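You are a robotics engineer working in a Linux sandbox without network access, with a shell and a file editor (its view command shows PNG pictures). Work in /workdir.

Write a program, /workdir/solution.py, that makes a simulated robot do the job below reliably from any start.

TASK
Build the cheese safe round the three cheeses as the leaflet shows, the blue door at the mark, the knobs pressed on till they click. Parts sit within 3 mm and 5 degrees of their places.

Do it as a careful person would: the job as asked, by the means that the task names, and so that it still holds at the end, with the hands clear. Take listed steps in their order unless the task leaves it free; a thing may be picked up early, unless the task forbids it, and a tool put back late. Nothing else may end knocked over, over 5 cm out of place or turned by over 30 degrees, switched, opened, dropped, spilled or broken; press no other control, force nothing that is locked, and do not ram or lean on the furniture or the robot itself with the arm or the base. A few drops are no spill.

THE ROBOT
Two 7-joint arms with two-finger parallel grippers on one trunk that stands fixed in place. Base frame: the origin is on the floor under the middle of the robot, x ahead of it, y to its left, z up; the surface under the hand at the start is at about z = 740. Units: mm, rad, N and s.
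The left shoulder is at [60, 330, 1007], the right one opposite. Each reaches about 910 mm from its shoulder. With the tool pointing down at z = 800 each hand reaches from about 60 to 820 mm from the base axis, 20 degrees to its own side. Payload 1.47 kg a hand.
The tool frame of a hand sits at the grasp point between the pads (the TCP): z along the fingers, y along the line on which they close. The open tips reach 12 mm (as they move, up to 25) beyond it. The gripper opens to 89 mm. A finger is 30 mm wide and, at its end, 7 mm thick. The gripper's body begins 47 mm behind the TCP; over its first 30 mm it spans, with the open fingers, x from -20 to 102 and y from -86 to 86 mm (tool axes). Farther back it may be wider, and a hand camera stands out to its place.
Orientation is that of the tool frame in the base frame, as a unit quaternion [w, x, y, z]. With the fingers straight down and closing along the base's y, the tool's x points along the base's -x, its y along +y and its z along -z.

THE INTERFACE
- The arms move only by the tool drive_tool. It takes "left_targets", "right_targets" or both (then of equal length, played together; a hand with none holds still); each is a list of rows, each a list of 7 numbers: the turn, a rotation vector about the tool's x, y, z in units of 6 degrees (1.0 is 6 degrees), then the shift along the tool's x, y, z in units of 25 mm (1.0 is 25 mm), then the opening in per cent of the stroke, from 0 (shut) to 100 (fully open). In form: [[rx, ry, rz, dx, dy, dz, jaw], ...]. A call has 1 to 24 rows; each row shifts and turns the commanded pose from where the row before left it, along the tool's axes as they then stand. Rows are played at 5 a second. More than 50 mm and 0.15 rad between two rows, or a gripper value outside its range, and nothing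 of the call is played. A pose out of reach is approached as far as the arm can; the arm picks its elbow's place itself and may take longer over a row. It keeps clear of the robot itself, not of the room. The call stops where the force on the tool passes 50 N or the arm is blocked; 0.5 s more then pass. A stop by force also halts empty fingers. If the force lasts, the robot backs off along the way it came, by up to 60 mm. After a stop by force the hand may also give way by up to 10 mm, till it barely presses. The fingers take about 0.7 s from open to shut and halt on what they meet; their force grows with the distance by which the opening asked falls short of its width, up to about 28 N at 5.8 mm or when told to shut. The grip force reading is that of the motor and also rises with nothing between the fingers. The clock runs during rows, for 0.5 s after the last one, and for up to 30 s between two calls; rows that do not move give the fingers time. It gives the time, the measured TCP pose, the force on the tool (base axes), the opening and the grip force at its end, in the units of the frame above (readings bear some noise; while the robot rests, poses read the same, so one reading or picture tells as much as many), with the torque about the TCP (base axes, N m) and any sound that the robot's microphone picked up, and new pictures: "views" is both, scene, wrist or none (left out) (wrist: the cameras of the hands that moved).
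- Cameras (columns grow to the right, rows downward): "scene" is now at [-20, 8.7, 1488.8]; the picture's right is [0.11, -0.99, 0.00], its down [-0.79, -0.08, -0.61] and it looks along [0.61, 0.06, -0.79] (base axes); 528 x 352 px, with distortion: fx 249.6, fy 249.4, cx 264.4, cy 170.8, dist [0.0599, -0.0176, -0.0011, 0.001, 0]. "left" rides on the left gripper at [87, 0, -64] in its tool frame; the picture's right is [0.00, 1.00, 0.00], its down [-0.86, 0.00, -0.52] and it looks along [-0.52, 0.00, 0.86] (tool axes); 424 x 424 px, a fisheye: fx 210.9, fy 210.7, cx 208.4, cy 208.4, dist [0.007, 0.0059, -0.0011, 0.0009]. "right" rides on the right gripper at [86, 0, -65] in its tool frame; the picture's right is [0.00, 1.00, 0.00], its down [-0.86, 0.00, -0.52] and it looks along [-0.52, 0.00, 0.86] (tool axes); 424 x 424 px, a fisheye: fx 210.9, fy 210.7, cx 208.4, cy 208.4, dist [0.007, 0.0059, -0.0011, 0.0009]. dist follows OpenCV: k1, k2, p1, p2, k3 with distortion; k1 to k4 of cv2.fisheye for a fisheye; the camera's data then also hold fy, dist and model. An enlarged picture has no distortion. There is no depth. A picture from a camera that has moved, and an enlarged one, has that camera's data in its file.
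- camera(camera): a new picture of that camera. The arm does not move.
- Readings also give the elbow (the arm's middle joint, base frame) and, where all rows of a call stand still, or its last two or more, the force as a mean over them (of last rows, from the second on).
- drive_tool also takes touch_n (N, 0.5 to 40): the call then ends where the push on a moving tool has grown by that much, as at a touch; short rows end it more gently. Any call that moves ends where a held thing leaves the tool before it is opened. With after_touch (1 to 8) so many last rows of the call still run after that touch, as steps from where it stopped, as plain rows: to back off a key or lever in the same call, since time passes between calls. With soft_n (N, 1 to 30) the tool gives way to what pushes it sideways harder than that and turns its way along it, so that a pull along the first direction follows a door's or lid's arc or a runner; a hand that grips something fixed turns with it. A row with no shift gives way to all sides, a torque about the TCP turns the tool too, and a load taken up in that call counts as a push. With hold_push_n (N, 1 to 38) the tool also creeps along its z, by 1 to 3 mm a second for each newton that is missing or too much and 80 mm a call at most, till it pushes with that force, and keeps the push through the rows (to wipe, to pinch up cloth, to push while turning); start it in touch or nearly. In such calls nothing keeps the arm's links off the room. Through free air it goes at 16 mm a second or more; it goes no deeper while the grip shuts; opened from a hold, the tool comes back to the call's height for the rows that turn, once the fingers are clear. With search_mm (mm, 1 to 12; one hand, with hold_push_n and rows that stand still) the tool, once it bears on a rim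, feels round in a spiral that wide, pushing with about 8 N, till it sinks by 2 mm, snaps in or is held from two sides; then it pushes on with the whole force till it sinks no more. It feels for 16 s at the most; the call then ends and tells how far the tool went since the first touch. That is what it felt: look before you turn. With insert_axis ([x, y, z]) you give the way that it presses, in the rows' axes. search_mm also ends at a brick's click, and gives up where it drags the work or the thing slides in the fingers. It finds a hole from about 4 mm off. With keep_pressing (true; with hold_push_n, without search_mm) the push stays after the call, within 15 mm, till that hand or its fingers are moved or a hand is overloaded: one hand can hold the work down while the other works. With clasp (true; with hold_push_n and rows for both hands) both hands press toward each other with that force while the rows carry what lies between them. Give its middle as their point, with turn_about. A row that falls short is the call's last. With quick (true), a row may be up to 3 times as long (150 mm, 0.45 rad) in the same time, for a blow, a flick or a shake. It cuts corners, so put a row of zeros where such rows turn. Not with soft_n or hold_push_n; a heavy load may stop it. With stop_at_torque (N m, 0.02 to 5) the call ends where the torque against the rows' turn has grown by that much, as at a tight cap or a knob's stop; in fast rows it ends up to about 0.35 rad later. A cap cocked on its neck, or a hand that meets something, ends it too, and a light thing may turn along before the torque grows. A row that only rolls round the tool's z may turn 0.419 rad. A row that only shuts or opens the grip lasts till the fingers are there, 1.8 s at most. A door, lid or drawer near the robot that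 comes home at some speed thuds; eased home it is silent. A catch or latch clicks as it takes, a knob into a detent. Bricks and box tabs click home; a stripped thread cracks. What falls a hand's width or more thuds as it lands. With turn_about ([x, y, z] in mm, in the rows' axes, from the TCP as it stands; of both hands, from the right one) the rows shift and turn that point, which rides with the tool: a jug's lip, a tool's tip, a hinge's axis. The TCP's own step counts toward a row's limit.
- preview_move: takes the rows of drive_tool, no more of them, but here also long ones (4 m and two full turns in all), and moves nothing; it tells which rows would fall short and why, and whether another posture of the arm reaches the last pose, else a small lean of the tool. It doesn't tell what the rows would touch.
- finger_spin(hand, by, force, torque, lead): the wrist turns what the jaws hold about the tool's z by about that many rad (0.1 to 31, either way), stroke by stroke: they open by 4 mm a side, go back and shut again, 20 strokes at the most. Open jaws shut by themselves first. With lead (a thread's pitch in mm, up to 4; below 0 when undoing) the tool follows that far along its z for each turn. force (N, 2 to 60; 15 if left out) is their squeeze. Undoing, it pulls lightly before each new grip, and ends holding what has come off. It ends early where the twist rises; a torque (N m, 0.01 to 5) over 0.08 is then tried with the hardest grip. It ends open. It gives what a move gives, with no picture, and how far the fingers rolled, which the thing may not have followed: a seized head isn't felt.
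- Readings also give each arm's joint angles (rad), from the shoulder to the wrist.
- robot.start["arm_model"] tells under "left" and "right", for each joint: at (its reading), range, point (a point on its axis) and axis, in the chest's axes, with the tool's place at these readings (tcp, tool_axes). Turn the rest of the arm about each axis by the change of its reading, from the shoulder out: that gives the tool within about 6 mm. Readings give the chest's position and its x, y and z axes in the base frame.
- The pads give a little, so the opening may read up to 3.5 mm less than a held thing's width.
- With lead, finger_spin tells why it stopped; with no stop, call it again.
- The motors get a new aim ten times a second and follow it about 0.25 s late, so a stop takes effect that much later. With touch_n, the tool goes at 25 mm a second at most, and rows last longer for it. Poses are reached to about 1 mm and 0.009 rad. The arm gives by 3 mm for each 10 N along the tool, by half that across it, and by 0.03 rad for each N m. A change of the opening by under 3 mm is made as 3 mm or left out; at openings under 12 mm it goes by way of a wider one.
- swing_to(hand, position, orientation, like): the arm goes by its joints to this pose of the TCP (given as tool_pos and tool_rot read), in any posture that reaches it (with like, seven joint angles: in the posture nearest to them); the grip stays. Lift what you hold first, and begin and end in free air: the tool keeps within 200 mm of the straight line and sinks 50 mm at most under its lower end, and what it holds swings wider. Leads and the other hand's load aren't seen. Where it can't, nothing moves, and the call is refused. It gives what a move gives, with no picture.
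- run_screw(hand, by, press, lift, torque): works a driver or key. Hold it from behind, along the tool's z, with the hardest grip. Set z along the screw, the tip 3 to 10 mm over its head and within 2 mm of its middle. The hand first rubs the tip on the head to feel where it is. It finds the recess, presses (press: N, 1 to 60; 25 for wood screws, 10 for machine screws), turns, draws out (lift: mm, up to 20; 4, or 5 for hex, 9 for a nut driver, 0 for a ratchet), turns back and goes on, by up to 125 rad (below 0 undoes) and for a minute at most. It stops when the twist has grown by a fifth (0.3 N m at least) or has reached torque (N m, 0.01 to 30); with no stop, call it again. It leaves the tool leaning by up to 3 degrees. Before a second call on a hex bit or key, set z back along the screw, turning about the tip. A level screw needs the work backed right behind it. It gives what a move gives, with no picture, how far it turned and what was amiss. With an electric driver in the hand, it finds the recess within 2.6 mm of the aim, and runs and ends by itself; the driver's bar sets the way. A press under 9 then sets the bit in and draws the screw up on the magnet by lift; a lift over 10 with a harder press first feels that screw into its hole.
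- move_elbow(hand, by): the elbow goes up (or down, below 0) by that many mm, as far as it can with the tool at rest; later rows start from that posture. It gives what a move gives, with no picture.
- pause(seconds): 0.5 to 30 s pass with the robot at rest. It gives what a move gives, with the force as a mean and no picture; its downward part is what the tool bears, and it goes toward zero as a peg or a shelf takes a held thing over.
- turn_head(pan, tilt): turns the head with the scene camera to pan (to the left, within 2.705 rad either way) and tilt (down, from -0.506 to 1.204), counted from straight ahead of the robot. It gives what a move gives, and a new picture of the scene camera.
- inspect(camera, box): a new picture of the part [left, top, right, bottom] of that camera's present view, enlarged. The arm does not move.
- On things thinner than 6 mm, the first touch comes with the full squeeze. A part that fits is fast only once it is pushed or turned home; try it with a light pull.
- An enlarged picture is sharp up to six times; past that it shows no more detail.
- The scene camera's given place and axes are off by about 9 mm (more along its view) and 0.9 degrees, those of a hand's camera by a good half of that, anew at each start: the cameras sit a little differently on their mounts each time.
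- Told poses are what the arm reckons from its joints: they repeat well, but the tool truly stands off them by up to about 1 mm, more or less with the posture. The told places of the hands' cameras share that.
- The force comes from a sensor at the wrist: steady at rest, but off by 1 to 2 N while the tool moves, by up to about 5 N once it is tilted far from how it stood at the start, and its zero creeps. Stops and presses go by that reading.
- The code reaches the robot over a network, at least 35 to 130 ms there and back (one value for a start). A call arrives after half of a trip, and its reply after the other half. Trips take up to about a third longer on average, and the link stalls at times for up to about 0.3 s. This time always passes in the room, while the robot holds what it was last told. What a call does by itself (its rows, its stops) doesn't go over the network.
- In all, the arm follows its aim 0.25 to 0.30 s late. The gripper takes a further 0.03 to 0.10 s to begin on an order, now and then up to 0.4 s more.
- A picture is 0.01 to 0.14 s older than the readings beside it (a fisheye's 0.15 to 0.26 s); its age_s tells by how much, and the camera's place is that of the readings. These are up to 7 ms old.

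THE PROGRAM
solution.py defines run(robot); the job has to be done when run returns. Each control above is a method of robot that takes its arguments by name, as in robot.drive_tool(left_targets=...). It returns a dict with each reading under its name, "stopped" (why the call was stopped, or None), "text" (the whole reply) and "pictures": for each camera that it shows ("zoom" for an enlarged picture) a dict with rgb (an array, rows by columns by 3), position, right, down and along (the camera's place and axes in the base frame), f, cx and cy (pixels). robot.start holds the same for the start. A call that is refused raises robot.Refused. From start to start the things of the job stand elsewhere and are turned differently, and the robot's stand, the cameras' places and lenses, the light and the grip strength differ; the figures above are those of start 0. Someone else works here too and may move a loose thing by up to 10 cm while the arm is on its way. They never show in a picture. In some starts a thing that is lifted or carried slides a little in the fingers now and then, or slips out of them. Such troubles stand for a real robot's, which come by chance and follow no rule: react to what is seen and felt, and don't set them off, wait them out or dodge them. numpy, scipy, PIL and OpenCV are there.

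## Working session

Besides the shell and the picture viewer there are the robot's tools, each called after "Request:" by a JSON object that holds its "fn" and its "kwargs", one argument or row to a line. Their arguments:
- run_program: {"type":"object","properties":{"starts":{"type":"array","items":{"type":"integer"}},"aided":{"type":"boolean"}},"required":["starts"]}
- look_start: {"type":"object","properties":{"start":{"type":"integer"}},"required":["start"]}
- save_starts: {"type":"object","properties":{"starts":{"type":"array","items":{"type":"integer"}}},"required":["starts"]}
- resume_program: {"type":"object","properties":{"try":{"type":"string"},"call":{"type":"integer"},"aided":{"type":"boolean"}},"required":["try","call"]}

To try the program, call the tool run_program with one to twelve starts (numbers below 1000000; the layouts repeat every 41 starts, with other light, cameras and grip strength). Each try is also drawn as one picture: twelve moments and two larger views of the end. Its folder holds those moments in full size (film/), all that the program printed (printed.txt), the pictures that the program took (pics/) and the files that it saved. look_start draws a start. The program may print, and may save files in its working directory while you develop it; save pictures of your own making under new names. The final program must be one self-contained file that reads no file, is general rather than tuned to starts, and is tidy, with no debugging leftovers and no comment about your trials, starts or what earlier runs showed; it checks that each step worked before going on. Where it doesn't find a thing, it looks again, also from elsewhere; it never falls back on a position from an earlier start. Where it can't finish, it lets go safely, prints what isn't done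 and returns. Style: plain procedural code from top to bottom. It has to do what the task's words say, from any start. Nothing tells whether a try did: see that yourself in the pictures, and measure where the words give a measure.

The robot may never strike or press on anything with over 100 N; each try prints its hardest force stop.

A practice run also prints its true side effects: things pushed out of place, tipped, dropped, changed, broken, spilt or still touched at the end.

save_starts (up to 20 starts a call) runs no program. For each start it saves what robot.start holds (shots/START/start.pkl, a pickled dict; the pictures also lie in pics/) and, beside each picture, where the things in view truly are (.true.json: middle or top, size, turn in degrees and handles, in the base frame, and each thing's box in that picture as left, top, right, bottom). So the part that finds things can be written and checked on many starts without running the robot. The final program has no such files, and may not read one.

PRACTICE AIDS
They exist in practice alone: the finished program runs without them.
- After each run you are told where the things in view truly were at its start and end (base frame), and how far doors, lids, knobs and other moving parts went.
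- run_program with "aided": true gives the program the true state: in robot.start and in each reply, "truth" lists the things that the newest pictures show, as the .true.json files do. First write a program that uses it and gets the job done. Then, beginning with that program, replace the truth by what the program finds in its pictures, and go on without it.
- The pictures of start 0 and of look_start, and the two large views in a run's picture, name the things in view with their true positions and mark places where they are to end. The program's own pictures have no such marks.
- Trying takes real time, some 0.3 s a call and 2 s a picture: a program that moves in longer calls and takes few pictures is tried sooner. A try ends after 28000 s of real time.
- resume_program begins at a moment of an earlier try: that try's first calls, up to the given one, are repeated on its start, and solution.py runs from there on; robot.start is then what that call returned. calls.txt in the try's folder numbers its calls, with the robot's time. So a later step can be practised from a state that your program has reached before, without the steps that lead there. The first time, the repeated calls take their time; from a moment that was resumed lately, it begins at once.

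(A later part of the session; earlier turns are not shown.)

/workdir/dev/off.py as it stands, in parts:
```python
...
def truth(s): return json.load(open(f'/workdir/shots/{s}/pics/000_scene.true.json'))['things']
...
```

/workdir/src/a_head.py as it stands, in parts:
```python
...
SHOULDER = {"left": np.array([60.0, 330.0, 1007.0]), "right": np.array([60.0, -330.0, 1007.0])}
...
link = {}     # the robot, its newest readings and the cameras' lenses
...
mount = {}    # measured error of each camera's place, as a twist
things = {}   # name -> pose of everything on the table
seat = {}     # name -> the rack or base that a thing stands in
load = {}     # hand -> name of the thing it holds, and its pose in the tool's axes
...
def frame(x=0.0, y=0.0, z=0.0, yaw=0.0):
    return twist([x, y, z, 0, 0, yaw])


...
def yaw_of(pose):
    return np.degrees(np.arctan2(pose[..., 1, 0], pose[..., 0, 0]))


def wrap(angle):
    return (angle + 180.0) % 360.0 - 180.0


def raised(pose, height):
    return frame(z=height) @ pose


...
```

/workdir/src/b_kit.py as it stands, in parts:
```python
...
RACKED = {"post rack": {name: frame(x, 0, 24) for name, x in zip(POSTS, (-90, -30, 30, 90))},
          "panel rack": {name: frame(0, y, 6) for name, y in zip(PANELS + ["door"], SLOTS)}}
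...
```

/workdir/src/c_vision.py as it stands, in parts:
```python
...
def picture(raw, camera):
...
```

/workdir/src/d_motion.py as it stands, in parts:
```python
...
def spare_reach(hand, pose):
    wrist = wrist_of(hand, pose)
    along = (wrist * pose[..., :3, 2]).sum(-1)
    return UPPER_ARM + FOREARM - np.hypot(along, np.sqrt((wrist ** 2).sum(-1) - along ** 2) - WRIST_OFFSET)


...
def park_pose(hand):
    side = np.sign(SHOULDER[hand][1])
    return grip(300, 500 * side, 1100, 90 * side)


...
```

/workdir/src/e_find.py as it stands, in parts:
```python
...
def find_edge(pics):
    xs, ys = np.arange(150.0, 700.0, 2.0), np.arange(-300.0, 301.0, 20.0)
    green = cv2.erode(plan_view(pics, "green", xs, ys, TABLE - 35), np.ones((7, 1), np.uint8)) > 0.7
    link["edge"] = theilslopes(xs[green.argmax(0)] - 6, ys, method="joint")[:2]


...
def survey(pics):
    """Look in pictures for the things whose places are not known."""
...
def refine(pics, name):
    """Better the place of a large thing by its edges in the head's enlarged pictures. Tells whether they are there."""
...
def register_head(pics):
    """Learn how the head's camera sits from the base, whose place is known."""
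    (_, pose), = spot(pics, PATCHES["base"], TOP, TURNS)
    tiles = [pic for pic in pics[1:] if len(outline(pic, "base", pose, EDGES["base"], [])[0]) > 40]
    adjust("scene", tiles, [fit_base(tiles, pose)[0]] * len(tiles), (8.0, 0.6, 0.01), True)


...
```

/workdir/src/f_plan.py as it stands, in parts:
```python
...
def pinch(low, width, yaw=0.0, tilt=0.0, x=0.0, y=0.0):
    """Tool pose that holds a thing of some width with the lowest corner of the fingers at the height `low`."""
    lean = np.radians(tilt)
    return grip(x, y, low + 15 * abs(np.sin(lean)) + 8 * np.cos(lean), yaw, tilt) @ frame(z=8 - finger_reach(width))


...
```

Request:
{"fn": "run_program", "kwargs": {
  "starts": [0,7,15,16,17,18],
  "aided": true
}}

```text
start 0: the program ran to its end; ended at 614 s after 416 calls; force stops 0; side effects: cs door is still touched; picture: runs/038_start0/film.png
truly, at the start (base frame, mm): cheese safe base middle [722.0, -12.0, 757.0], turned 105.0 degrees; small round cheese middle [464.0, -150.0, 758.0], turned 167.0 degrees; small round cheese middle [502.0, -291.0, 758.0], turned -84.0 degrees; small round cheese middle [472.0, -370.0, 758.0], turned -168.0 degrees; grooved post middle [523.0, 276.0, 831.0], turned -91.0 degrees; grooved post middle [522.0, 216.0, 831.0], turned -91.0 degrees; grooved post middle [521.0, 156.0, 831.0], turned 89.0 degrees; grooved post middle [520.0, 96.0, 831.0], turned -1.0 degrees; gauze panel middle [688.0, 324.0, 810.0], turned -127.0 degrees; gauze panel middle [722.0, 299.0, 810.0], turned -127.0 degrees; gauze panel middle [755.0, 273.0, 810.0], turned -127.0 degrees; sliding door panel middle [790.0, 247.0, 829.0], turned -127.0 degrees; cheese safe roof middle [755.0, -371.0, 757.0],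 turned -164.0 degrees; post knob middle [538.0, -17.0, 750.0], turned 158.0 degrees; post knob middle [433.0, 140.0, 750.0], turned 163.0 degrees; post knob middle [539.0, -70.0, 750.0], turned 62.0 degrees
truly, at the end (base frame, mm): cheese safe base middle [722.0, -12.0, 757.0], turned 105.0 degrees; small round cheese middle [464.0, -150.0, 758.0], turned 167.0 degrees; small round cheese middle [502.0, -291.0, 758.0], turned -84.0 degrees; small round cheese middle [472.0, -370.0, 758.0], turned -168.0 degrees; grooved post middle [523.0, 276.0, 831.0], turned -91.0 degrees; grooved post middle [522.0, 216.0, 831.0], turned -91.0 degrees; grooved post middle [521.0, 156.0, 831.0], turned 89.0 degrees; grooved post middle [520.0, 96.0, 831.0], turned -1.0 degrees; gauze panel middle [691.0, 323.0, 810.0], turned -127.0 degrees; gauze panel middle [724.0, 297.0, 810.0], turned -127.0 degrees; gauze panel middle [757.0, 272.0, 810.0], turned -127.0 degrees; sliding door panel middle [795.0, 246.0, 864.0], turned -127.0 degrees; cheese safe roof middle [757.0, -372.0, 757.0], turned -164.0 degrees; post knob middle [538.0, -17.0, 750.0], turned 158.0 degrees; post knob middle [433.0, 140.0, 750.0], turned 163.0 degrees; post knob middle [539.0, -70.0, 750.0], turned 62.0 degrees
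.......................................................................................................................................................................................................................................................................................................................................................................................................................................................................................................
.......................................................................................................................................................................................................................................................................................................................................................................................................................................................................................................................................................................................................................................................................................................................................................................................................................................................................................................................................................................................................................................
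.......................................................................................................................................................................................................................................................................................................................................................................................................................................................................................................................................................................................................................................................................................................................................................................................................................................................................................................................................................................................................................................
 carries 10

start 7: the program ran to its end; ended at 905 s after 617 calls; force stops 0; side effects: none; picture: runs/038_start7/film.png
truly, at the start (base frame, mm): cheese safe base middle [659.0, 78.0, 757.0], turned -139.0 degrees; small round cheese middle [432.0, -143.0, 758.0], turned 122.0 degrees; small round cheese middle [477.0, -235.0, 758.0], turned -80.0 degrees; small round cheese middle [448.0, -362.0, 758.0], turned -122.0 degrees; grooved post middle [550.0, 503.0, 831.0], turned -88.0 degrees; grooved post middle [552.0, 443.0, 831.0], turned -88.0 degrees; grooved post middle [553.0, 383.0, 831.0], turned 92.0 degrees; grooved post middle [555.0, 323.0, 831.0], turned 2.0 degrees; gauze panel middle [669.0, 356.0, 810.0], turned -97.0 degrees; gauze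 panel middle [711.0, 350.0, 810.0], turned -97.0 degrees; gauze panel middle [752.0, 345.0, 810.0], turned -97.0 degrees; sliding door panel middle [796.0, 339.0, 829.0], turned -97.0 degrees; cheese safe roof middle [666.0, -281.0, 757.0], turned 29.0 degrees; post knob middle [482.0, 95.0, 750.0], turned -178.0 degrees; post knob middle [463.0, 131.0, 750.0], turned 7.0 degrees; post knob middle [464.0, 50.0, 750.0], turned -134.0 degrees
truly, at the end (base frame, mm): cheese safe base middle [659.0, 78.0, 757.0], turned -139.0 degrees; small round cheese middle [432.0, -143.0, 758.0], turned 122.0 degrees; small round cheese middle [477.0, -235.0, 758.0], turned -80.0 degrees; small round cheese middle [448.0, -362.0, 758.0], turned -122.0 degrees; grooved post middle [550.0, 503.0, 831.0], turned -88.0 degrees; grooved post middle [552.0, 443.0, 831.0], turned -88.0 degrees; grooved post middle [553.0, 383.0, 831.0], turned 92.0 degrees; grooved post middle [555.0, 323.0, 831.0], turned 2.0 degrees; gauze panel middle [669.0, 353.0, 810.0], turned -97.0 degrees; gauze panel middle [711.0, 349.0, 810.0], turned -97.0 degrees; gauze panel middle [753.0, 342.0, 810.0], turned -97.0 degrees; sliding door panel middle [798.0, 337.0, 829.0], turned -97.0 degrees; cheese safe roof middle [664.0, -282.0, 757.0], turned 29.0 degrees; post knob middle [482.0, 95.0, 750.0], turned -178.0 degrees; post knob middle [463.0, 131.0, 750.0], turned 7.0 degrees; post knob middle [464.0, 50.0, 750.0], turned -134.0 degrees
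.......................................................................................................................................................................................................................................................................................................................................................................................................................................................................................................
.......................................................................................................................................................................................................................................................................................................................................................................................................................................................................................................................................................................................................................................................................................................................................................................................................................................................................................................................................................................................................................................
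.......................................................................................................................................................................................................................................................................................................................................................................................................................................................................................................................................................................................................................................................................................................................................................................................................................................................................................................................................................................................................................................
 carries 19

start 15: the program ran to its end; ended at 921 s after 609 calls; force stops 0; side effects: none; picture: runs/038_start15/film.png
truly, at the start (base frame, mm): cheese safe base middle [636.0, 17.0, 757.0], turned -78.0 degrees; small round cheese middle [406.0, -188.0, 758.0], turned 128.0 degrees; small round cheese middle [413.0, -325.0, 758.0], turned 91.0 degrees; small round cheese middle [366.0, -429.0, 758.0], turned -128.0 degrees; grooved post middle [467.0, 396.0, 831.0], turned -97.0 degrees; grooved post middle [460.0, 337.0, 831.0], turned -97.0 degrees; grooved post middle [453.0, 277.0, 831.0], turned 83.0 degrees; grooved post middle [446.0, 217.0, 831.0], turned -7.0 degrees; gauze panel middle [558.0, 303.0, 810.0], turned -97.0 degrees; gauze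 panel middle [600.0, 298.0, 810.0], turned -97.0 degrees; gauze panel middle [641.0, 292.0, 810.0], turned -97.0 degrees; sliding door panel middle [685.0, 287.0, 829.0], turned -97.0 degrees; cheese safe roof middle [590.0, -313.0, 757.0], turned 4.0 degrees; post knob middle [450.0, 15.0, 750.0], turned 146.0 degrees; post knob middle [477.0, 125.0, 750.0], turned -62.0 degrees; post knob middle [408.0, 98.0, 750.0], turned 148.0 degrees
truly, at the end (base frame, mm): cheese safe base middle [636.0, 17.0, 757.0], turned -78.0 degrees; small round cheese middle [406.0, -188.0, 758.0], turned 128.0 degrees; small round cheese middle [413.0, -325.0, 758.0], turned 91.0 degrees; small round cheese middle [366.0, -429.0, 758.0], turned -128.0 degrees; grooved post middle [467.0, 396.0, 831.0], turned -97.0 degrees; grooved post middle [460.0, 337.0, 831.0], turned -97.0 degrees; grooved post middle [453.0, 277.0, 831.0], turned 83.0 degrees; grooved post middle [446.0, 217.0, 831.0], turned -7.0 degrees; gauze panel middle [554.0, 301.0, 810.0], turned -97.0 degrees; gauze panel middle [593.0, 298.0, 810.0], turned -97.0 degrees; gauze panel middle [632.0, 291.0, 810.0], turned -97.0 degrees; sliding door panel middle [676.0, 290.0, 812.0], turned -98.0 degrees; cheese safe roof middle [589.0, -314.0, 757.0], turned 4.0 degrees; post knob middle [450.0, 15.0, 750.0], turned 146.0 degrees; post knob middle [477.0, 125.0, 750.0], turned -62.0 degrees; post knob middle [408.0, 98.0, 750.0], turned 148.0 degrees
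.......................................................................................................................................................................................................................................................................................................................................................................................................................................................................................................
.......................................................................................................................................................................................................................................................................................................................................................................................................................................................................................................................................................................................................................................................................................................................................................................................................................................................................................................................................................................................................................................
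.......................................................................................................................................................................................................................................................................................................................................................................................................................................................................................................................................................................................................................................................................................................................................................................................................................................................................................................................................................................................................................................
 carries 26

start 16: the program ran to its end; ended at 559 s after 404 calls; force stops 0; side effects: cs panel is still touched; picture: runs/038_start16/film.png
truly, at the start (base frame, mm): cheese safe base middle [500.0, 94.0, 757.0], turned 97.0 degrees; small round cheese middle [332.0, -165.0, 758.0], turned 150.0 degrees; small round cheese middle [331.0, -256.0, 758.0], turned 141.0 degrees; small round cheese middle [309.0, -364.0, 758.0], turned 10.0 degrees; grooved post middle [339.0, 459.0, 831.0], turned -83.0 degrees; grooved post middle [346.0, 399.0, 831.0], turned -83.0 degrees; grooved post middle [353.0, 340.0, 831.0], turned 97.0 degrees; grooved post middle [359.0, 280.0, 831.0], turned 7.0 degrees; gauze panel middle [470.0, 336.0, 810.0], turned -90.0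 degrees; gauze panel middle [512.0, 337.0, 810.0], turned -90.0 degrees; gauze panel middle [554.0, 337.0, 810.0], turned -90.0 degrees; sliding door panel middle [598.0, 337.0, 829.0], turned -90.0 degrees; cheese safe roof middle [534.0, -233.0, 757.0], turned 90.0 degrees; post knob middle [354.0, 138.0, 750.0], turned -13.0 degrees; post knob middle [359.0, 92.0, 750.0], turned -86.0 degrees; post knob middle [280.0, -13.0, 750.0], turned -67.0 degrees
truly, at the end (base frame, mm): cheese safe base middle [500.0, 94.0, 757.0], turned 97.0 degrees; small round cheese middle [332.0, -165.0, 758.0], turned 150.0 degrees; small round cheese middle [331.0, -256.0, 758.0], turned 141.0 degrees; small round cheese middle [309.0, -364.0, 758.0], turned 10.0 degrees; grooved post middle [339.0, 459.0, 831.0], turned -83.0 degrees; grooved post middle [346.0, 399.0, 831.0], turned -83.0 degrees; grooved post middle [353.0, 340.0, 831.0], turned 97.0 degrees; grooved post middle [359.0, 280.0, 831.0], turned 7.0 degrees; gauze panel middle [473.0, 336.0, 810.0], turned -91.0 degrees; gauze panel middle [515.0, 337.0, 810.0], turned -91.0 degrees; gauze panel middle [558.0, 335.0, 847.0], turned -90.0 degrees; sliding door panel middle [603.0, 336.0, 829.0], turned -91.0 degrees; cheese safe roof middle [534.0, -233.0, 757.0], turned 90.0 degrees; post knob middle [354.0, 138.0, 750.0], turned -13.0 degrees; post knob middle [359.0, 92.0, 750.0], turned -86.0 degrees; post knob middle [280.0, -13.0, 750.0], turned -67.0 degrees
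.......................................................................................................................................................................................................................................................................................................................................................................................................................................................................................................
.......................................................................................................................................................................................................................................................................................................................................................................................................................................................................................................................................................................................................................................................................................................................................................................................................................................................................................................................................................................................................................................
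.......................................................................................................................................................................................................................................................................................................................................................................................................................................................................................................................................................................................................................................................................................................................................................................................................................................................................................................................................................................................................................................
 carries 15

start 17: the program ran to its end; ended at 938 s after 583 calls; force stops 0; side effects: none; picture: runs/038_start17/film.png
truly, at the start (base frame, mm): cheese safe base middle [640.0, -15.0, 757.0], turned -172.0 degrees; small round cheese middle [454.0, -26.0, 758.0], turned 45.0 degrees; small round cheese middle [420.0, -195.0, 758.0], turned -159.0 degrees; small round cheese middle [432.0, -306.0, 758.0], turned -68.0 degrees; grooved post middle [453.0, 496.0, 831.0], turned -103.0 degrees; grooved post middle [439.0, 437.0, 831.0], turned -103.0 degrees; grooved post middle [426.0, 379.0, 831.0], turned 77.0 degrees; grooved post middle [412.0, 320.0, 831.0], turned -13.0 degrees; gauze panel middle [526.0, 264.0, 810.0], turned -90.0 degrees;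 gauze panel middle [568.0, 264.0, 810.0], turned -90.0 degrees; gauze panel middle [610.0, 264.0, 810.0], turned -90.0 degrees; sliding door panel middle [654.0, 263.0, 829.0], turned -90.0 degrees; cheese safe roof middle [661.0, -359.0, 757.0], turned -152.0 degrees; post knob middle [433.0, 212.0, 750.0], turned -20.0 degrees; post knob middle [479.0, 162.0, 750.0], turned -6.0 degrees; post knob middle [520.0, 131.0, 750.0], turned -10.0 degrees
truly, at the end (base frame, mm): cheese safe base middle [640.0, -15.0, 757.0], turned -172.0 degrees; small round cheese middle [454.0, -26.0, 758.0], turned 45.0 degrees; small round cheese middle [420.0, -195.0, 758.0], turned -159.0 degrees; small round cheese middle [432.0, -306.0, 758.0], turned -68.0 degrees; grooved post middle [453.0, 496.0, 831.0], turned -103.0 degrees; grooved post middle [439.0, 437.0, 831.0], turned -103.0 degrees; grooved post middle [426.0, 379.0, 831.0], turned 77.0 degrees; grooved post middle [412.0, 320.0, 831.0], turned -13.0 degrees; gauze panel middle [519.0, 265.0, 810.0], turned -90.0 degrees; gauze panel middle [561.0, 265.0, 810.0], turned -90.0 degrees; gauze panel middle [603.0, 263.0, 810.0], turned -90.0 degrees; sliding door panel middle [641.0, 266.0, 829.0], turned -90.0 degrees; cheese safe roof middle [664.0, -359.0, 757.0], turned -152.0 degrees; post knob middle [433.0, 212.0, 750.0], turned -20.0 degrees; post knob middle [479.0, 162.0, 750.0], turned -6.0 degrees; post knob middle [520.0, 131.0, 750.0], turned -10.0 degrees
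.......................................................................................................................................................................................................................................................................................................................................................................................................................................................................................................
.......................................................................................................................................................................................................................................................................................................................................................................................................................................................................................................................................................................................................................................................................................................................................................................................................................................................................................................................................................................................................................................
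.......................................................................................................................................................................................................................................................................................................................................................................................................................................................................................................................................................................................................................................................................................................................................................................................................................................................................................................................................................................................................................................
 carries 29

start 18: the program ran to its end; ended at 939 s after 554 calls; force stops 0; side effects: none; picture: runs/038_start18/film.png
truly, at the start (base frame, mm): cheese safe base middle [562.0, 57.0, 757.0], turned -79.0 degrees; small round cheese middle [407.0, -148.0, 758.0], turned -127.0 degrees; small round cheese middle [313.0, -302.0, 758.0], turned -173.0 degrees; small round cheese middle [427.0, -482.0, 758.0], turned -95.0 degrees; grooved post middle [365.0, 450.0, 831.0], turned -83.0 degrees; grooved post middle [372.0, 390.0, 831.0], turned -83.0 degrees; grooved post middle [379.0, 331.0, 831.0], turned 97.0 degrees; grooved post middle [386.0, 271.0, 831.0], turned 7.0 degrees; gauze panel middle [503.0, 301.0, 810.0], turned -65.0 degrees; gauze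 panel middle [541.0, 319.0, 810.0], turned -65.0 degrees; gauze panel middle [579.0, 336.0, 810.0], turned -65.0 degrees; sliding door panel middle [618.0, 355.0, 829.0], turned -65.0 degrees; cheese safe roof middle [628.0, -293.0, 757.0], turned 179.0 degrees; post knob middle [396.0, 194.0, 750.0], turned -61.0 degrees; post knob middle [390.0, 21.0, 750.0], turned 109.0 degrees; post knob middle [344.0, 47.0, 750.0], turned 4.0 degrees
truly, at the end (base frame, mm): cheese safe base middle [562.0, 57.0, 757.0], turned -79.0 degrees; small round cheese middle [407.0, -148.0, 758.0], turned -127.0 degrees; small round cheese middle [313.0, -302.0, 758.0], turned -173.0 degrees; small round cheese middle [427.0, -482.0, 758.0], turned -95.0 degrees; grooved post middle [365.0, 450.0, 831.0], turned -83.0 degrees; grooved post middle [372.0, 390.0, 831.0], turned -83.0 degrees; grooved post middle [379.0, 331.0, 831.0], turned 97.0 degrees; grooved post middle [386.0, 271.0, 831.0], turned 7.0 degrees; gauze panel middle [505.0, 301.0, 810.0], turned 115.0 degrees; gauze panel middle [543.0, 320.0, 810.0], turned -65.0 degrees; gauze panel middle [584.0, 338.0, 810.0], turned 115.0 degrees; sliding door panel middle [623.0, 355.0, 829.0], turned -65.0 degrees; cheese safe roof middle [629.0, -295.0, 757.0], turned 178.0 degrees; post knob middle [396.0, 194.0, 750.0], turned -61.0 degrees; post knob middle [390.0, 21.0, 750.0], turned 109.0 degrees; post knob middle [344.0, 47.0, 750.0], turned 4.0 degrees
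.......................................................................................................................................................................................................................................................................................................................................................................................................................................................................................................
.......................................................................................................................................................................................................................................................................................................................................................................................................................................................................................................................................................................................................................................................................................................................................................................................................................................................................................................................................................................................................................................
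.......................................................................................................................................................................................................................................................................................................................................................................................................................................................................................................................................................................................................................................................................................................................................................................................................................................................................................................................................................................................................................................
 carries 32
```

```bash
cd /workdir; for r in runs/038_start*; do echo "$r carries: $(grep '@@ carry' $r/printed.txt | awk '{printf "%s ", substr($4,1,1) ($4=="panel"?$5:"")}')"; grep "slid \[\|TROUBLE\|@@ trouble\|@@ lost\|@@   \|Error\|out of reach" $r/printed.txt | grep -v "edge#" | sed -E 's/ +/ /g' | awk '{s=$0; if(s!~/slid \[/){print; next} sub(/.*slid \[ */,"",s); split(s,a," "); d=sqrt(a[1]^2+a[2]^2+a[3]^2); if(d>2.5||a[5]>1.5||a[5]<-1.5) print}' | cut -c1-210 | head -24; done
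```

```text
runs/038_start0 carries: p1 d p3 p1 p3 r p1 d 
 [52] head#1 panel 1 slid [-0.51 -0.52 2.6 -0.57 0.14 0.23] merit 0.98 truth-belief [ 0.92 0.62 -2.01]
!! [193] t=298.5 TROUBLE ('the door is not where it was',) in locate < pick_up < run < <module> < _run_code < _run_module_as_main
@@ trouble door the door is not where it was t 298.5 w 69.6
@@ [('gauze', [690, 323, 810], 3), ('gauze', [721, 299, 810], 0), ('gauze', [755, 273, 810], 0), ('slidi', [792, 247, 829], 3), ('chees', [755, -371, 757], 0)]
 [221] head#17 panel 3 slid [-1.72 -0.56 -0.04 0.2 4.4 -0.04] merit 0.92 truth-belief [-0.12 1.05 -1.51]
!! [242] t=390.7 TROUBLE ('the right hand was stopped on its way',) in travel < hover < set_down < run < <module> < _run_code
@@ trouble roof the right hand was stopped on its way t 390.7 w 14.0
@@ [('gauze', [690, 323, 810], 3), ('gauze', [721, 299, 810], 0), ('gauze', [755, 274, 810], 0), ('slidi', [792, 247, 829], 3), ('chees', [750, -370, 782], 0)]
 [247] hand#19 roof slid [-0.27 -0.58 10.69 -0.34 0.38 0.05] merit 0.96 truth-belief [ 0.38 0.14 -0.01]
 [279] head#20 panel 1 slid [-1.37 1.37 -1.81 0.39 0.13 0.36] merit 0.84 truth-belief [ 1.19 0.65 -2.02]
 [329] drive_tool t=500.6 stopped=None ['left hand out of reach, approached as far as the arm can: row 3 (row 3: the arm is stretched; short by 10.0 mm and 0.0 rad)']
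 [330] drive_tool t=502.6 stopped=None ['left hand out of reach, approached as far as the arm can: row 2 (row 2: the arm is stretched; short by 11.0 mm and 0.0 rad)']
 [331] drive_tool t=503.8 stopped=None ['left hand out of reach, approached as far as the arm can: row 2 (row 2: the arm is stretched; short by 11.0 mm and 0.0 rad)']
 [334] hand#27 door slid [ 1.46 1. -0.42 -0.03 -2.66 0.28] merit 0.91 truth-belief [ 1.64 -0.67 -1.33]
!! [368] t=553.0 TROUBLE ('the door does not go into its place',) in set_in < set_down < run < <module> < _run_code < _run_module_as_main
@@ trouble door the door does not go into its place t 553.0 w 52.0
@@ [('gauze', [691, 323, 810], 0), ('gauze', [724, 297, 810], 0), ('gauze', [757, 272, 810], 0), ('slidi', [793, 245, 865], 1), ('chees', [757, -372, 757], 0)]
!! [416] t=613.5 TROUBLE ('the door does not go into its place',) in set_in < set_down < clear_hand < look_again < run < <module>
@@ lost the door does not go into its place
runs/038_start15 carries: p1 d p3 p1 d r p1 d p1 r p1 r 
 [81] hand#4 door slid [ 0.14 -0.11 6.29 0.24 -0.27 0.09] merit 0.90 truth-belief [ 0.54 0.56 -1.73]
 [124] head#9 panel 3 slid [ 1.72 0.19 2.43 -0.2 0.03 0.26] merit 0.93 truth-belief [-0.72 -1.05 2.34]
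 [148] head#11 panel 1 slid [ 1.25 -0.22 7.87 -0.24 0.2 -0.18] merit 0.84 truth-belief [-0.43 -0.96 1.88]
!! [193] t=333.3 TROUBLE ('the panel is not where it was',) in locate < pick_up < run < <module> < _run_code < _run_module_as_main
@@ trouble panel 3 the panel is not where it was t 333.3 w 22.0
@@ [('gauze', [558, 302, 810], 0), ('gauze', [599, 298, 810], 0), ('gauze', [639, 291, 810], 2), ('slidi', [683, 287, 829], 0), ('chees', [590, -313, 757], 0)]
!! [300] t=507.2 TROUBLE ('the door does not go into its place',) in set_in < set_down < run < <module> < _run_code < _run_module_as_main
@@ trouble door the door does not go into its place t 507.2 w 52.1
@@ [('gauze', [555, 302, 810], 3), ('gauze', [599, 297, 810], 0), ('gauze', [638, 291, 810], 3), ('slidi', [683, 287, 865], 1), ('chees', [589, -313, 757], 0)]
 [305] hand#25 door slid [-18.75 -0.2 22.98 -0.41 -1.4 -0.4 ] merit 0.72 truth-belief [21.4 -1.07 20.98]
!! [327] t=542.8 TROUBLE ('the panel is not where it was',) in locate < pick_up < run < <module> < _run_code < _run_module_as_main
@@ trouble panel 3 the panel is not where it was t 542.8 w 22.3
@@ [('gauze', [555, 302, 810], 3), ('gauze', [599, 297, 810], 0), ('gauze', [638, 291, 810], 3), ('slidi', [678, 289, 813], 29), ('chees', [589, -313, 757], 0)]
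 [353] head#26 panel 1 slid [ 2.11 -0.72 2.01 -0.51 0.11 -0.26] merit 0.94 truth-belief [-0.2 -1.04 2.3 ]
!! [385] t=617.0 TROUBLE ('the door is not where it was',) in locate < pick_up < run < <module> < _run_code < _run_module_as_main
@@ trouble door the door is not where it was t 617.0 w 69.8
@@ [('gauze', [552, 302, 810], 0), ('gauze', [593, 298, 810], 0), ('gauze', [632, 291, 810], 3), ('slidi', [676, 290, 812], 31), ('chees', [589, -313, 757], 0)]
!! [404] t=639.7 TROUBLE ('the panel is not where it was',) in locate < pick_up < run < <module> < _run_code < _run_module_as_main
@@ trouble panel 3 the panel is not where it was t 639.7 w 21.7
@@ [('gauze', [552, 302, 810], 0), ('gauze', [593, 298, 810], 0), ('gauze', [632, 291, 810], 3), ('slidi', [676, 290, 812], 31), ('chees', [589, -313, 757], 0)]
 [451] head#32 panel 1 slid [ 2.11 -0.1 9.61 -0.21 -0.26 -0.31] merit 0.91 truth-belief [-0.96 -0.58 2.43]
!! [466] t=739.5 TROUBLE ('the door is not where it was',) in locate < pick_up < run < <module> < _run_code < _run_module_as_main
@@ trouble door the door is not where it was t 739.5 w 70.1
@@ [('gauze', [554, 301, 810], 2), ('gauze', [593, 298, 810], 0), ('gauze', [632, 291, 810], 3), ('slidi', [676, 290, 812], 31), ('chees', [589, -313, 757], 0)]
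runs/038_start16 carries: p1 d p3 p1 p3 r p1 d p3 p3 
 [99] head#4 panel 3 slid [-0.98 -0.28 1.72 0.21 2.38 0.08] merit 0.89 truth-belief [-0.9 0.22 0.26]
!! [136] t=226.3 TROUBLE ('the door is not where it was',) in locate < pick_up < run < <module> < _run_code < _run_module_as_main
@@ trouble door the door is not where it was t 226.3 w 69.6
@@ [('gauze', [472, 336, 810], 3), ('gauze', [511, 337, 810], 0), ('gauze', [554, 336, 810], 0), ('slidi', [599, 338, 829], 3), ('chees', [534, -233, 757], 0)]
!! [250] t=391.9 TROUBLE ('the door slipped out of the fingers',) in check_load < drive < run < <module> < _run_code < _run_module_as_main
@@ trouble door the door slipped out of the fingers t 391.9 w 0.0
@@ [('gauze', [473, 336, 810], 0), ('gauze', [514, 336, 810], 0), ('gauze', [557, 336, 810], 0), ('slidi', [601, 336, 829], 2), ('chees', [534, -233, 757], 0)]
 [276] head#17 panel 3 slid [-0.75 0.42 0.97 -0.2 2.56 0.26] merit 0.93 truth-belief [-1.15 -0.3 -0.13]
!! [291] t=446.0 TROUBLE ('the panel is not where it was',) in locate < pick_up < run < <module> < _run_code < _run_module_as_main
@@ trouble panel 1 the panel is not where it was t 446.0 w 21.9
@@ [('gauze', [473, 336, 810], 0), ('gauze', [514, 336, 810], 0), ('gauze', [559, 336, 810], 3), ('slidi', [601, 336, 829], 2), ('chees', [534, -233, 757], 0)]
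 [317] head#19 panel 3 slid [-2.14 0.57 0.41 -0.14 3.88 0.33] merit 0.93 truth-belief [ 0.01 0.12 -1.39]
!! [353] t=513.6 TROUBLE ('the panel does not go into its place',) in set_in < set_down < run < <module> < _run_code < _run_module_as_main
@@ trouble panel 3 the panel does not go into its place t 513.6 w 6.0
@@ [('gauze', [473, 336, 810], 0), ('gauze', [515, 337, 810], 0), ('gauze', [559, 335, 846], 0), ('slidi', [602, 336, 829], 3), ('chees', [534, -233, 757], 0)]
!! [404] t=559.0 TROUBLE ('the panel does not go into its place',) in set_in < set_down < clear_hand < look_again < run < <module>
@@ lost the panel does not go into its place
runs/038_start17 carries: p1 d p3 p1 d p3 r p1 d p1 d p3 r p1 r p1 p1 
 [52] head#1 panel 1 slid [ 0.43 0.04 7.56 -0.11 0.15 -0.48] merit 0.86 truth-belief [-0.87 -0.79 1.86]
 [76] hand#3 door slid [ 1.44 -0.33 2.66 0.09 -1.01 -0.04] merit 0.72 truth-belief [ 1.08 -0.72 -1.16]
 [82] hand#4 door slid [-0.99 -0.08 -3.53 -0.02 0.33 0.02] merit 0.90 truth-belief [ 0.15 0.04 -0.9 ]
!! [270] t=479.6 TROUBLE ('the fingers met something on their way to the panel',) in take < pick_up < run < <module> < _run_code < _run_module_as_main
@@ trouble panel 3 the fingers met something on their way to the panel t 479.6 w 22.0
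@@ [('gauze', [523, 264, 810], 2), ('gauze', [567, 264, 810], 0), ('gauze', [609, 262, 810], 0), ('slidi', [651, 265, 829], 0), ('chees', [662, -358, 757], 0)]
 [304] head#20 panel 1 slid [ 0.2 -0.17 5.77 -0.22 0.23 -0.08] merit 0.85 truth-belief [-0.69 -0.38 0.77]
 [352] head#24 panel 3 slid [-1.45 0.21 20.93 -0.06 0.3 -0.39] merit 0.88 truth-belief [-0.39 -0.9 0.67]
!! [396] t=684.2 TROUBLE ('the panel is not where it was',) in locate < pick_up < run < <module> < _run_code < _run_module_as_main
@@ trouble panel 1 the panel is not where it was t 684.2 w 22.0
@@ [('gauze', [519, 265, 810], 0), ('gauze', [561, 265, 810], 0), ('gauze', [603, 264, 810], 0), ('slidi', [641, 267, 829], 3), ('chees', [663, -359, 757], 0)]
!! [414] t=704.3 TROUBLE ('the door is not where it was',) in locate < pick_up < run < <module> < _run_code < _run_module_as_main
@@ trouble door the door is not where it was t 704.3 w 70.0
@@ [('gauze', [519, 265, 810], 0), ('gauze', [561, 265, 810], 0), ('gauze', [603, 264, 810], 0), ('slidi', [641, 267, 829], 3), ('chees', [663, -359, 757], 0)]
!! [425] t=716.0 TROUBLE ('no clear way for the left hand',) in travel < hover < pick_up < run < <module> < _run_code
@@ trouble panel 3 no clear way for the left hand t 716.0 w 70.0
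@@ [('gauze', [519, 265, 810], 0), ('gauze', [561, 265, 810], 0), ('gauze', [603, 264, 810], 0), ('slidi', [641, 267, 829], 3), ('chees', [663, -359, 757], 0)]
!! [465] t=768.7 TROUBLE ('the door is not where it was',) in locate < pick_up < run < <module> < _run_code < _run_module_as_main
@@ trouble door the door is not where it was t 768.7 w 69.7
@@ [('gauze', [519, 265, 810], 0), ('gauze', [561, 265, 810], 0), ('gauze', [603, 263, 810], 0), ('slidi', [641, 266, 829], 3), ('chees', [663, -359, 757], 0)]
!! [476] t=779.0 TROUBLE ('no clear way for the left hand',) in travel < hover < pick_up < run < <module> < _run_code
@@ trouble panel 3 no clear way for the left hand t 779.0 w 69.7
@@ [('gauze', [519, 265, 810], 0), ('gauze', [561, 265, 810], 0), ('gauze', [603, 263, 810], 0), ('slidi', [641, 266, 829], 3), ('chees', [663, -359, 757], 0)]
!! [539] t=880.1 TROUBLE ('the door is not where it was',) in locate < pick_up < run < <module> < _run_code < _run_module_as_main
runs/038_start18 carries: p1 d p3 p1 p3 p1 p3 p1 p3 r p1 p3 p1 p3 r p1 p3 p1 p3 r 
 [52] head#1 panel 1 slid [ 0.05 -0.29 23.3 -0.21 -0.37 -0.07] merit 0.89 truth-belief [-0.09 0.48 -0.21]
 [95] head#4 panel 3 slid [-0.64 0.28 1.01 -0.01 2.98 -0.22] merit 0.98 truth-belief [ 0.4 0.62 -0.45]
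 [118] head#6 panel 1 slid [ 0.21 0.34 3.16 0.7 -0.14 -0.15] merit 0.97 truth-belief [-0.25 -0.06 0.95]
!! [134] t=251.4 TROUBLE ('the door slipped out of the fingers',) in check_load < drive < rise < take < pick_up < run
@@ trouble door the door slipped out of the fingers t 251.4 w 41.2
@@ [('gauze', [503, 300, 810], 0), ('gauze', [541, 319, 810], 0), ('gauze', [579, 337, 810], 0), ('slidi', [618, 353, 829], 0), ('chees', [628, -293, 757], 0)]
!! [176] t=321.3 TROUBLE ('the roof slipped out of the fingers',) in check_load < drive < rise < take < pick_up < run
@@ trouble roof the roof slipped out of the fingers t 321.3 w 0.0
@@ [('gauze', [504, 301, 810], 0), ('gauze', [541, 319, 810], 0), ('gauze', [580, 336, 810], 0), ('slidi', [621, 354, 829], 2), ('chees', [628, -294, 757], 0)]
 [274] head#16 panel 3 slid [-1.19 0.13 2.77 -0.11 4.29 0.08] merit 0.98 truth-belief [0.35 0.44 0.25]
 [353] head#22 panel 3 slid [-1.68 -0.26 1.48 -0.09 3.75 0.07] merit 0.98 truth-belief [0.37 0.35 0.18]
!! [422] t=726.4 TROUBLE ('the roof slipped out of the fingers',) in check_load < drive < run < <module> < _run_code < _run_module_as_main
@@ trouble roof the roof slipped out of the fingers t 726.4 w 0.0
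@@ [('gauze', [505, 301, 810], 0), ('gauze', [543, 320, 810], 0), ('gauze', [581, 336, 810], 0), ('slidi', [623, 355, 829], 3), ('chees', [628, -295, 757], 0)]
 [516] head#34 panel 3 slid [-0.86 -0.09 17.44 -0.07 11.75 0.1 ] merit 0.91 truth-belief [ 0. -0.6 -0.14]
runs/038_start7 carries: p1 d p3 p1 p3 r p1 d p3 p1 d p3 r p3 
 [107] head#6 panel 3 slid [-1.44 -0.22 19.52 0.22 1.81 0.38] merit 0.86 truth-belief [-0.63 0.7 0.29]
!! [148] t=251.1 TROUBLE ('the door is not where it was',) in locate < pick_up < run < <module> < _run_code < _run_module_as_main
@@ trouble door the door is not where it was t 251.1 w 69.6
@@ [('gauze', [668, 354, 810], 0), ('gauze', [710, 350, 810], 0), ('gauze', [754, 344, 810], 2), ('slidi', [790, 340, 829], 3), ('chees', [666, -281, 757], 0)]
!! [215] t=336.0 TROUBLE ('the panel does not go into its place',) in set_in < set_down < run < <module> < _run_code < _run_module_as_main
@@ trouble panel 3 the panel does not go into its place t 336.0 w 6.0
@@ [('gauze', [669, 354, 810], 0), ('gauze', [711, 350, 810], 0), ('gauze', [752, 341, 843], 4), ('slidi', [791, 339, 829], 2), ('chees', [666, -281, 757], 0)]
 [220] head#18 panel 3 slid [-1.94 -0.4 1.12 0.07 3.98 0.46] merit 0.94 truth-belief [-0.42 0.63 0.31]
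!! [339] t=494.9 TROUBLE ('the panel does not go into its place',) in set_in < set_down < run < <module> < _run_code < _run_module_as_main
@@ trouble panel 1 the panel does not go into its place t 494.9 w 6.0
@@ [('gauze', [666, 353, 847], 1), ('gauze', [711, 350, 810], 0), ('gauze', [753, 344, 810], 0), ('slidi', [797, 339, 829], 1), ('chees', [667, -281, 757], 0)]
!! [380] t=551.3 TROUBLE ('the left hand was stopped on its way',) in travel < hover < set_down < run < <module> < _run_code
@@ trouble door the left hand was stopped on its way t 551.3 w 52.0
@@ [('gauze', [671, 352, 810], 3), ('gauze', [711, 349, 810], 0), ('gauze', [752, 343, 810], 0), ('slidi', [791, 338, 866], 1), ('chees', [667, -281, 757], 0)]
 [412] drive_tool t=598.9 stopped=None ['left hand out of reach, approached as far as the arm can: row 3 (row 3: the arm is stretched; short by 10.0 mm and 0.0 rad)']
 [413] drive_tool t=600.3 stopped=None ['left hand out of reach, approached as far as the arm can: row 2 (row 2: the arm is stretched; short by 11.0 mm and 0.0 rad)']
 [414] drive_tool t=601.6 stopped=None ['left hand out of reach, approached as far as the arm can: row 2 (row 2: the arm is stretched; short by 11.0 mm and 0.0 rad)']
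 [439] head#40 panel 1 slid [-1. -0.53 17.07 0.07 -0.09 0.04] merit 0.87 truth-belief [-0.59 0.61 -0.03]
!! [542] t=795.8 TROUBLE ('the roof slipped out of the fingers',) in check_load < drive < run < <module> < _run_code < _run_module_as_main
@@ trouble roof the roof slipped out of the fingers t 795.8 w 0.0
@@ [('gauze', [671, 352, 810], 0), ('gauze', [713, 349, 810], 0), ('gauze', [754, 342, 810], 0), ('slidi', [799, 337, 829], 2), ('chees', [664, -282, 757], 0)]
!! [562] t=819.1 TROUBLE ('the panel is not where it was',) in locate < pick_up < run < <module> < _run_code < _run_module_as_main
@@ trouble panel 1 the panel is not where it was t 819.1 w 22.0
@@ [('gauze', [671, 352, 810], 0), ('gauze', [713, 349, 810], 0), ('gauze', [754, 342, 810], 0), ('slidi', [799, 337, 829], 2), ('chees', [664, -282, 757], 0)]
```

```bash
cd /workdir
ls shots; cat > dev/lay.py <<'EOF'
exec(open('/workdir/dev/off.py').read())
import os
L={}
for f in sorted(glob.glob('/workdir/runs/0[23]*/state_01.pkl')):
    s=int(f.split('start')[1].split('/')[0])%41
    st=pickle.load(open(f,'rb'))
    if 'edge' in st['link'] and 'door' in st['things'] and 'leaflet' in st['things'] and len(st['things'])==20: L[s]=(st['things'],st['seat'],st['link']['edge'])
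link['now']={}; link['at work']='right'
for h in SHOULDER:
    P=park_pose(h); link['now'][h+'_tool_pos']=P[:3,3]; link['now'][h+'_tool_rot']=np.roll(Rotation.from_matrix(P[:3,:3]).as_quat(),1); link['now'][h+'_gripper_width']=88
for s in range(12):
    if s in L: continue
    things.clear(); seat.clear(); mount['scene']=np.zeros(6)
    pics=[picture(p,'scene') for p in pickle.load(open(f'runs/009_start{s}/survey.pkl','rb'))]
    things['base']=[frame(*x['centre'][:2],740,x['yaw']) for x in truth(s) if 'base' in x['name']][0]; register_head(pics); find_edge(pics); survey(pics); [refine(pics,n) for n in ("roof",*RACKED)]
    L[s]=(dict(things),dict(seat),link['edge'])
pickle.dump(L,open('/workdir/dev/layouts.pkl','wb'))
for s in sorted(L):
    T=L[s][0]; d=T['door']; v=d[:2,3]-[60,330]
    print(s,len(T),'door dist %.0f'%np.linalg.norm(v),'oblique %.0f'%wrap(yaw_of(d)+90-np.degrees(np.arctan2(v[1],v[0]))),'best spare',round(max(spare_reach('left',raised(d@pinch(128,14,y,t),32)) for y in(0,180) for t in (0,7,14,21))),'roof',T['roof'][:2,3].round(),'base',T['base'][:2,3].round(),'edge',np.round(L[s][2],2))
EOF
python dev/lay.py
```

```text
0
1
10
11
2
3
4
5
6
7
8
9
0 20 door dist 733 oblique -31 best spare 18 roof [ 756. -372.] base [722. -12.] edge [  0. 404.]
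1 20 door dist 542 oblique -9 best spare 163 roof [ 713. -272.] base [583.  57.] edge [ -0.   303.14]
2 20 door dist 652 oblique 0 best spare 48 roof [ 709. -251.] base [628.  95.] edge [  0. 352.]
3 20 door dist 569 oblique -5 best spare 132 roof [ 670. -318.] base [575.   0.] edge [  0. 302.]
4 20 door dist 727 oblique -1 best spare -24 roof [ 721. -243.] base [709.  59.] edge [  0. 452.]
5 20 door dist 580 oblique 22 best spare 148 roof [ 625. -332.] base [560. -31.] edge [  0. 354.]
6 20 door dist 681 oblique -4 best spare 23 roof [ 620. -298.] base [625.  57.] edge [ -0.   352.93]
7 20 door dist 734 oblique -8 best spare -20 roof [ 665. -282.] base [659.  78.] edge [  0. 402.]
8 20 door dist 677 oblique -34 best spare 76 roof [ 632. -273.] base [604.  56.] edge [  0. 354.]
9 20 door dist 717 oblique -14 best spare 6 roof [ 729. -335.] base [733.  -3.] edge [ -0.   453.04]
10 20 door dist 582 oblique 8 best spare 124 roof [ 482. -212.] base [512.  94.] edge [  0. 252.]
11 20 door dist 693 oblique 13 best spare 28 roof [ 651. -318.] base [671. -34.] edge [ -0.   352.92]
12 20 door dist 710 oblique -15 best spare 15 roof [ 785. -215.] base [690. 122.] edge [  0. 402.]
13 20 door dist 668 oblique -10 best spare 45 roof [ 618. -339.] base [678.  22.] edge [  0. 352.]
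14 20 door dist 703 oblique 17 best spare 25 roof [ 700. -283.] base [609.   1.] edge [  0. 354.]
15 20 door dist 623 oblique -3 best spare 77 roof [ 590. -313.] base [635.  17.] edge [  0. 352.]
16 20 door dist 537 oblique -1 best spare 158 roof [ 533. -233.] base [500.  94.] edge [  0. 252.]
17 20 door dist 594 oblique 6 best spare 110 roof [ 664. -359.] base [640. -15.] edge [ -0.01 353.2 ]
18 20 door dist 557 oblique 23 best spare 173 roof [ 628. -292.] base [563.  57.] edge [  0. 302.]
19 20 door dist 566 oblique 5 best spare 134 roof [ 565. -287.] base [572.  10.] edge [  0. 254.]
```

```bash
cd /workdir; grep -h "head#.*panel 3" runs/038_start*/printed.txt | sed -E 's/.*slid \[ */ /; s/\].*merit//' | awk '{printf "%.0f/%.0f/%.1f ",$1,$3,$5}'; echo; grep -h "head#.*panel 1" runs/038_start*/printed.txt | sed -E 's/.*slid \[ */ /; s/\].*merit//' | awk '{printf "%.0f/%.0f/%.1f ",$1,$3,$5}'; echo;  grep -h "@@ carry.*panel 3" runs/038_start*/printed.txt | sed -E 's/.*held//' | tr -d '\n' | sed -E 's/ +/ /g'; echo; sed -E 's/ +/ /g' runs/038_start16/printed.txt | awk '/^ \[317\]/{p=1} p{print; n++} n>14{exit}' | cut -c1-200; sed -E 's/ +/ /g' runs/038_start17/printed.txt | grep -B6 "met something" | head -8 | cut -c1-200
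```

```text
-0/-0/-0.1 -2/-0/4.4 2/2/0.0 -1/2/2.4 -0/0/0.3 -1/1/2.6 -2/0/3.9 -1/0/-0.0 -1/2/-0.1 -1/1/-0.0 -1/21/0.3 -1/1/3.0 0/0/0.1 0/-0/-0.0 -1/3/4.3 -2/1/3.8 0/0/0.1 1/1/-0.1 -1/17/11.8 -1/20/1.8 -1/1/-0.1 -2/1/4.0 -0/0/-0.1 -1/1/-0.1 -1/0/0.1 
-1/3/0.1 -1/0/-0.1 -1/-2/0.1 1/1/0.1 1/8/0.2 1/1/0.4 2/2/0.1 2/10/-0.3 0/1/0.1 0/1/-0.0 -1/0/0.0 0/8/0.1 -0/1/0.1 0/1/-0.1 0/6/0.2 0/2/0.0 0/1/-0.1 1/2/-0.1 0/23/-0.4 0/3/-0.1 0/-0/0.0 0/-0/-0.0 1/-0/0.0 -0/-0/0.0 -0/0/0.1 -0/0/0.2 1/0/0.1 -0/-0/-0.2 1/-0/0.1 1/-0/-0.1 -1/17/-0.1 
 [ 44.28 -0.14 116.7 ] [ 44.24 0.05 115.4 ] [-45.83 -0.14 122.1 ] [ 45.67 0.41 122.6 ] [-46.18 -0.25 122.3 ] [-46.2 0. 122.5] [-46.18 0.93 121.79] [ 46.25 0.33 122.7 ] [ 45.07 0.12 118.1 ] [ 44.4 -0.21 117.8 ] [ 45.06 -0.69 116.8 ] [-44.75 -0.02 116.8 ] [-44.83 0.31 116.3 ] [-44.65 0.19 116.8 ] [ 43.52 0.21 116.8 ] [ 44.04 0.31 116.1 ] [ 44.58 0.23 115.7 ] [ 43.04 0.37 116.6 ] [ 43.43 0.28 117.7 ] [ 43.98 0.07 117.8 ] [ 46.12 0.07 132.3 ] [ 44.57 0.25 116.3 ] [ 42.98 0.25 117.8 ]
 [317] head#19 panel 3 slid [-2.14 0.57 0.41 -0.14 3.88 0.33] merit 0.93 truth-belief [ 0.01 0.12 -1.39]
 [320] edge#20 panel 3 slid [ 0.09 -0.14 0. 0.8 -0. -0.05] merit 0.74 truth-belief [ 0.45 0.21 -1.21]
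 [321] settle t=486.7 ['left'] -> pos [562.3 384.1 900.6] F [ 0.1 0.1 -0.1] w 6.0 g 27.1 miss [ 0.15 0.31 -0.62] rot [-0.23 -0.09 -0.17]
 [322] lower t=488.1 ['left', 4.0] -> 23.32 pos [562.4 383.8 891.3] F [-0.2 0.6 0.5] w 6.0 g 27.5 
 [325] edge#21 panel 3 slid [ 0.09 0.09 0. -0.18 0. -0.27] merit 0.75 truth-belief [ 0.13 0.25 -0.61]
 [326] settle t=490.9 ['left'] -> pos [561.9 383.9 900.3] F [ 0.1 0.3 -0.2] w 6.0 g 27.4 miss [ 0.04 0.03 -0.31] rot [-0.07 -0.09 0.11]
 [327] lower t=492.4 ['left', 4.0] -> 23.21 pos [562.3 383.9 891.2] F [0. 0.1 0.4] w 6.0 g 27.1 
 [330] edge#22 panel 3 slid [ 0.05 -0.08 -0. -0.01 0. -0.01] merit 0.77 truth-belief [-0.11 0.4 -0.81]
 [331] settle t=495.2 ['left'] -> pos [562. 381.5 900.2] F [ 0.1 0.6 -0.1] w 6.0 g 27.1 miss [-0.32 -0.05 -0.21] rot [-0.06 -0.09 0.12]
 [332] lower t=496.6 ['left', 4.0] -> 23.21 pos [562.4 381.4 891.2] F [0. 0.4 0.4] w 6.0 g 27.2 
 [335] edge#23 panel 3 slid [0.13 0.08 0. 0.1 0. 0.12] merit 0.78 truth-belief [ 0.74 0.5 -0.56]
 [338] settle t=501.0 ['left'] -> pos [561.5 385.5 900.2] F [ 0.2 0.3 -0.6] w 6.0 g 27.0 miss [ 0.16 0.37 -0.06] rot [ 0.02 0.07 -0. ]
 [339] lower t=502.5 ['left', 4.0] -> 22.86 pos [562.2 385.4 891. ] F [0.3 0.2 0. ] w 6.0 g 27.4 
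 [342] edge#24 panel 3 slid [ 0.39 -0.14 -0. -0.05 0. -0.07] merit 0.83 truth-belief [ 0.46 -0.09 -1.13]
 [344] settle t=506.1 ['left'] -> pos [563.7 383.3 899.7] F [ 0. 0. -0.2] w 6.0 g 27.1 miss [0.38 0.12 0.47] rot [0.06 0.07 0.07]
@@ carry 10 door t 442.9 w 52.0 g 28.0 held [ 0.34 0.22 172. ]
 [257] hand#19 door slid [-0.1 -0.34 -1.39 -0.02 0.09 0.16] merit 0.99 truth-belief [ 1.12 -0.73 -1.49]
 [258] settle t=460.5 ['left'] -> pos [649.8 264.3 948. ] F [-0.3 -0.2 -0.4] w 52.0 g 28.3 miss [-0.13 0.11 0.61] rot [ 0.2 0.1 -0.16]
 [259] lower t=463.1 ['left', 4.0] -> 1.09 pos [650.4 264.6 917.7] F [ 0. -0.2 0.3] w 52.0 g 27.7 
 [260] set_jaw t=464.2 ['left', 70.0] -> pos [650.4 264.6 917.6] F [-0.1 -0.3 0.1] w 70.0 g 0.1 
 [269] drive_tool t=478.3 stopped=stopped in row 12 (left hand): the force on the tool changed by as much as was asked; the commanded pose now lies on the row's line, as far along as t []
!! [270] t=479.6 TROUBLE ('the fingers met something on their way to the panel',) in take < pick_up < run < <module> < _run_code < _run_module_as_main
@@ trouble panel 3 the fingers met something on their way to the panel t 479.6 w 22.0
```

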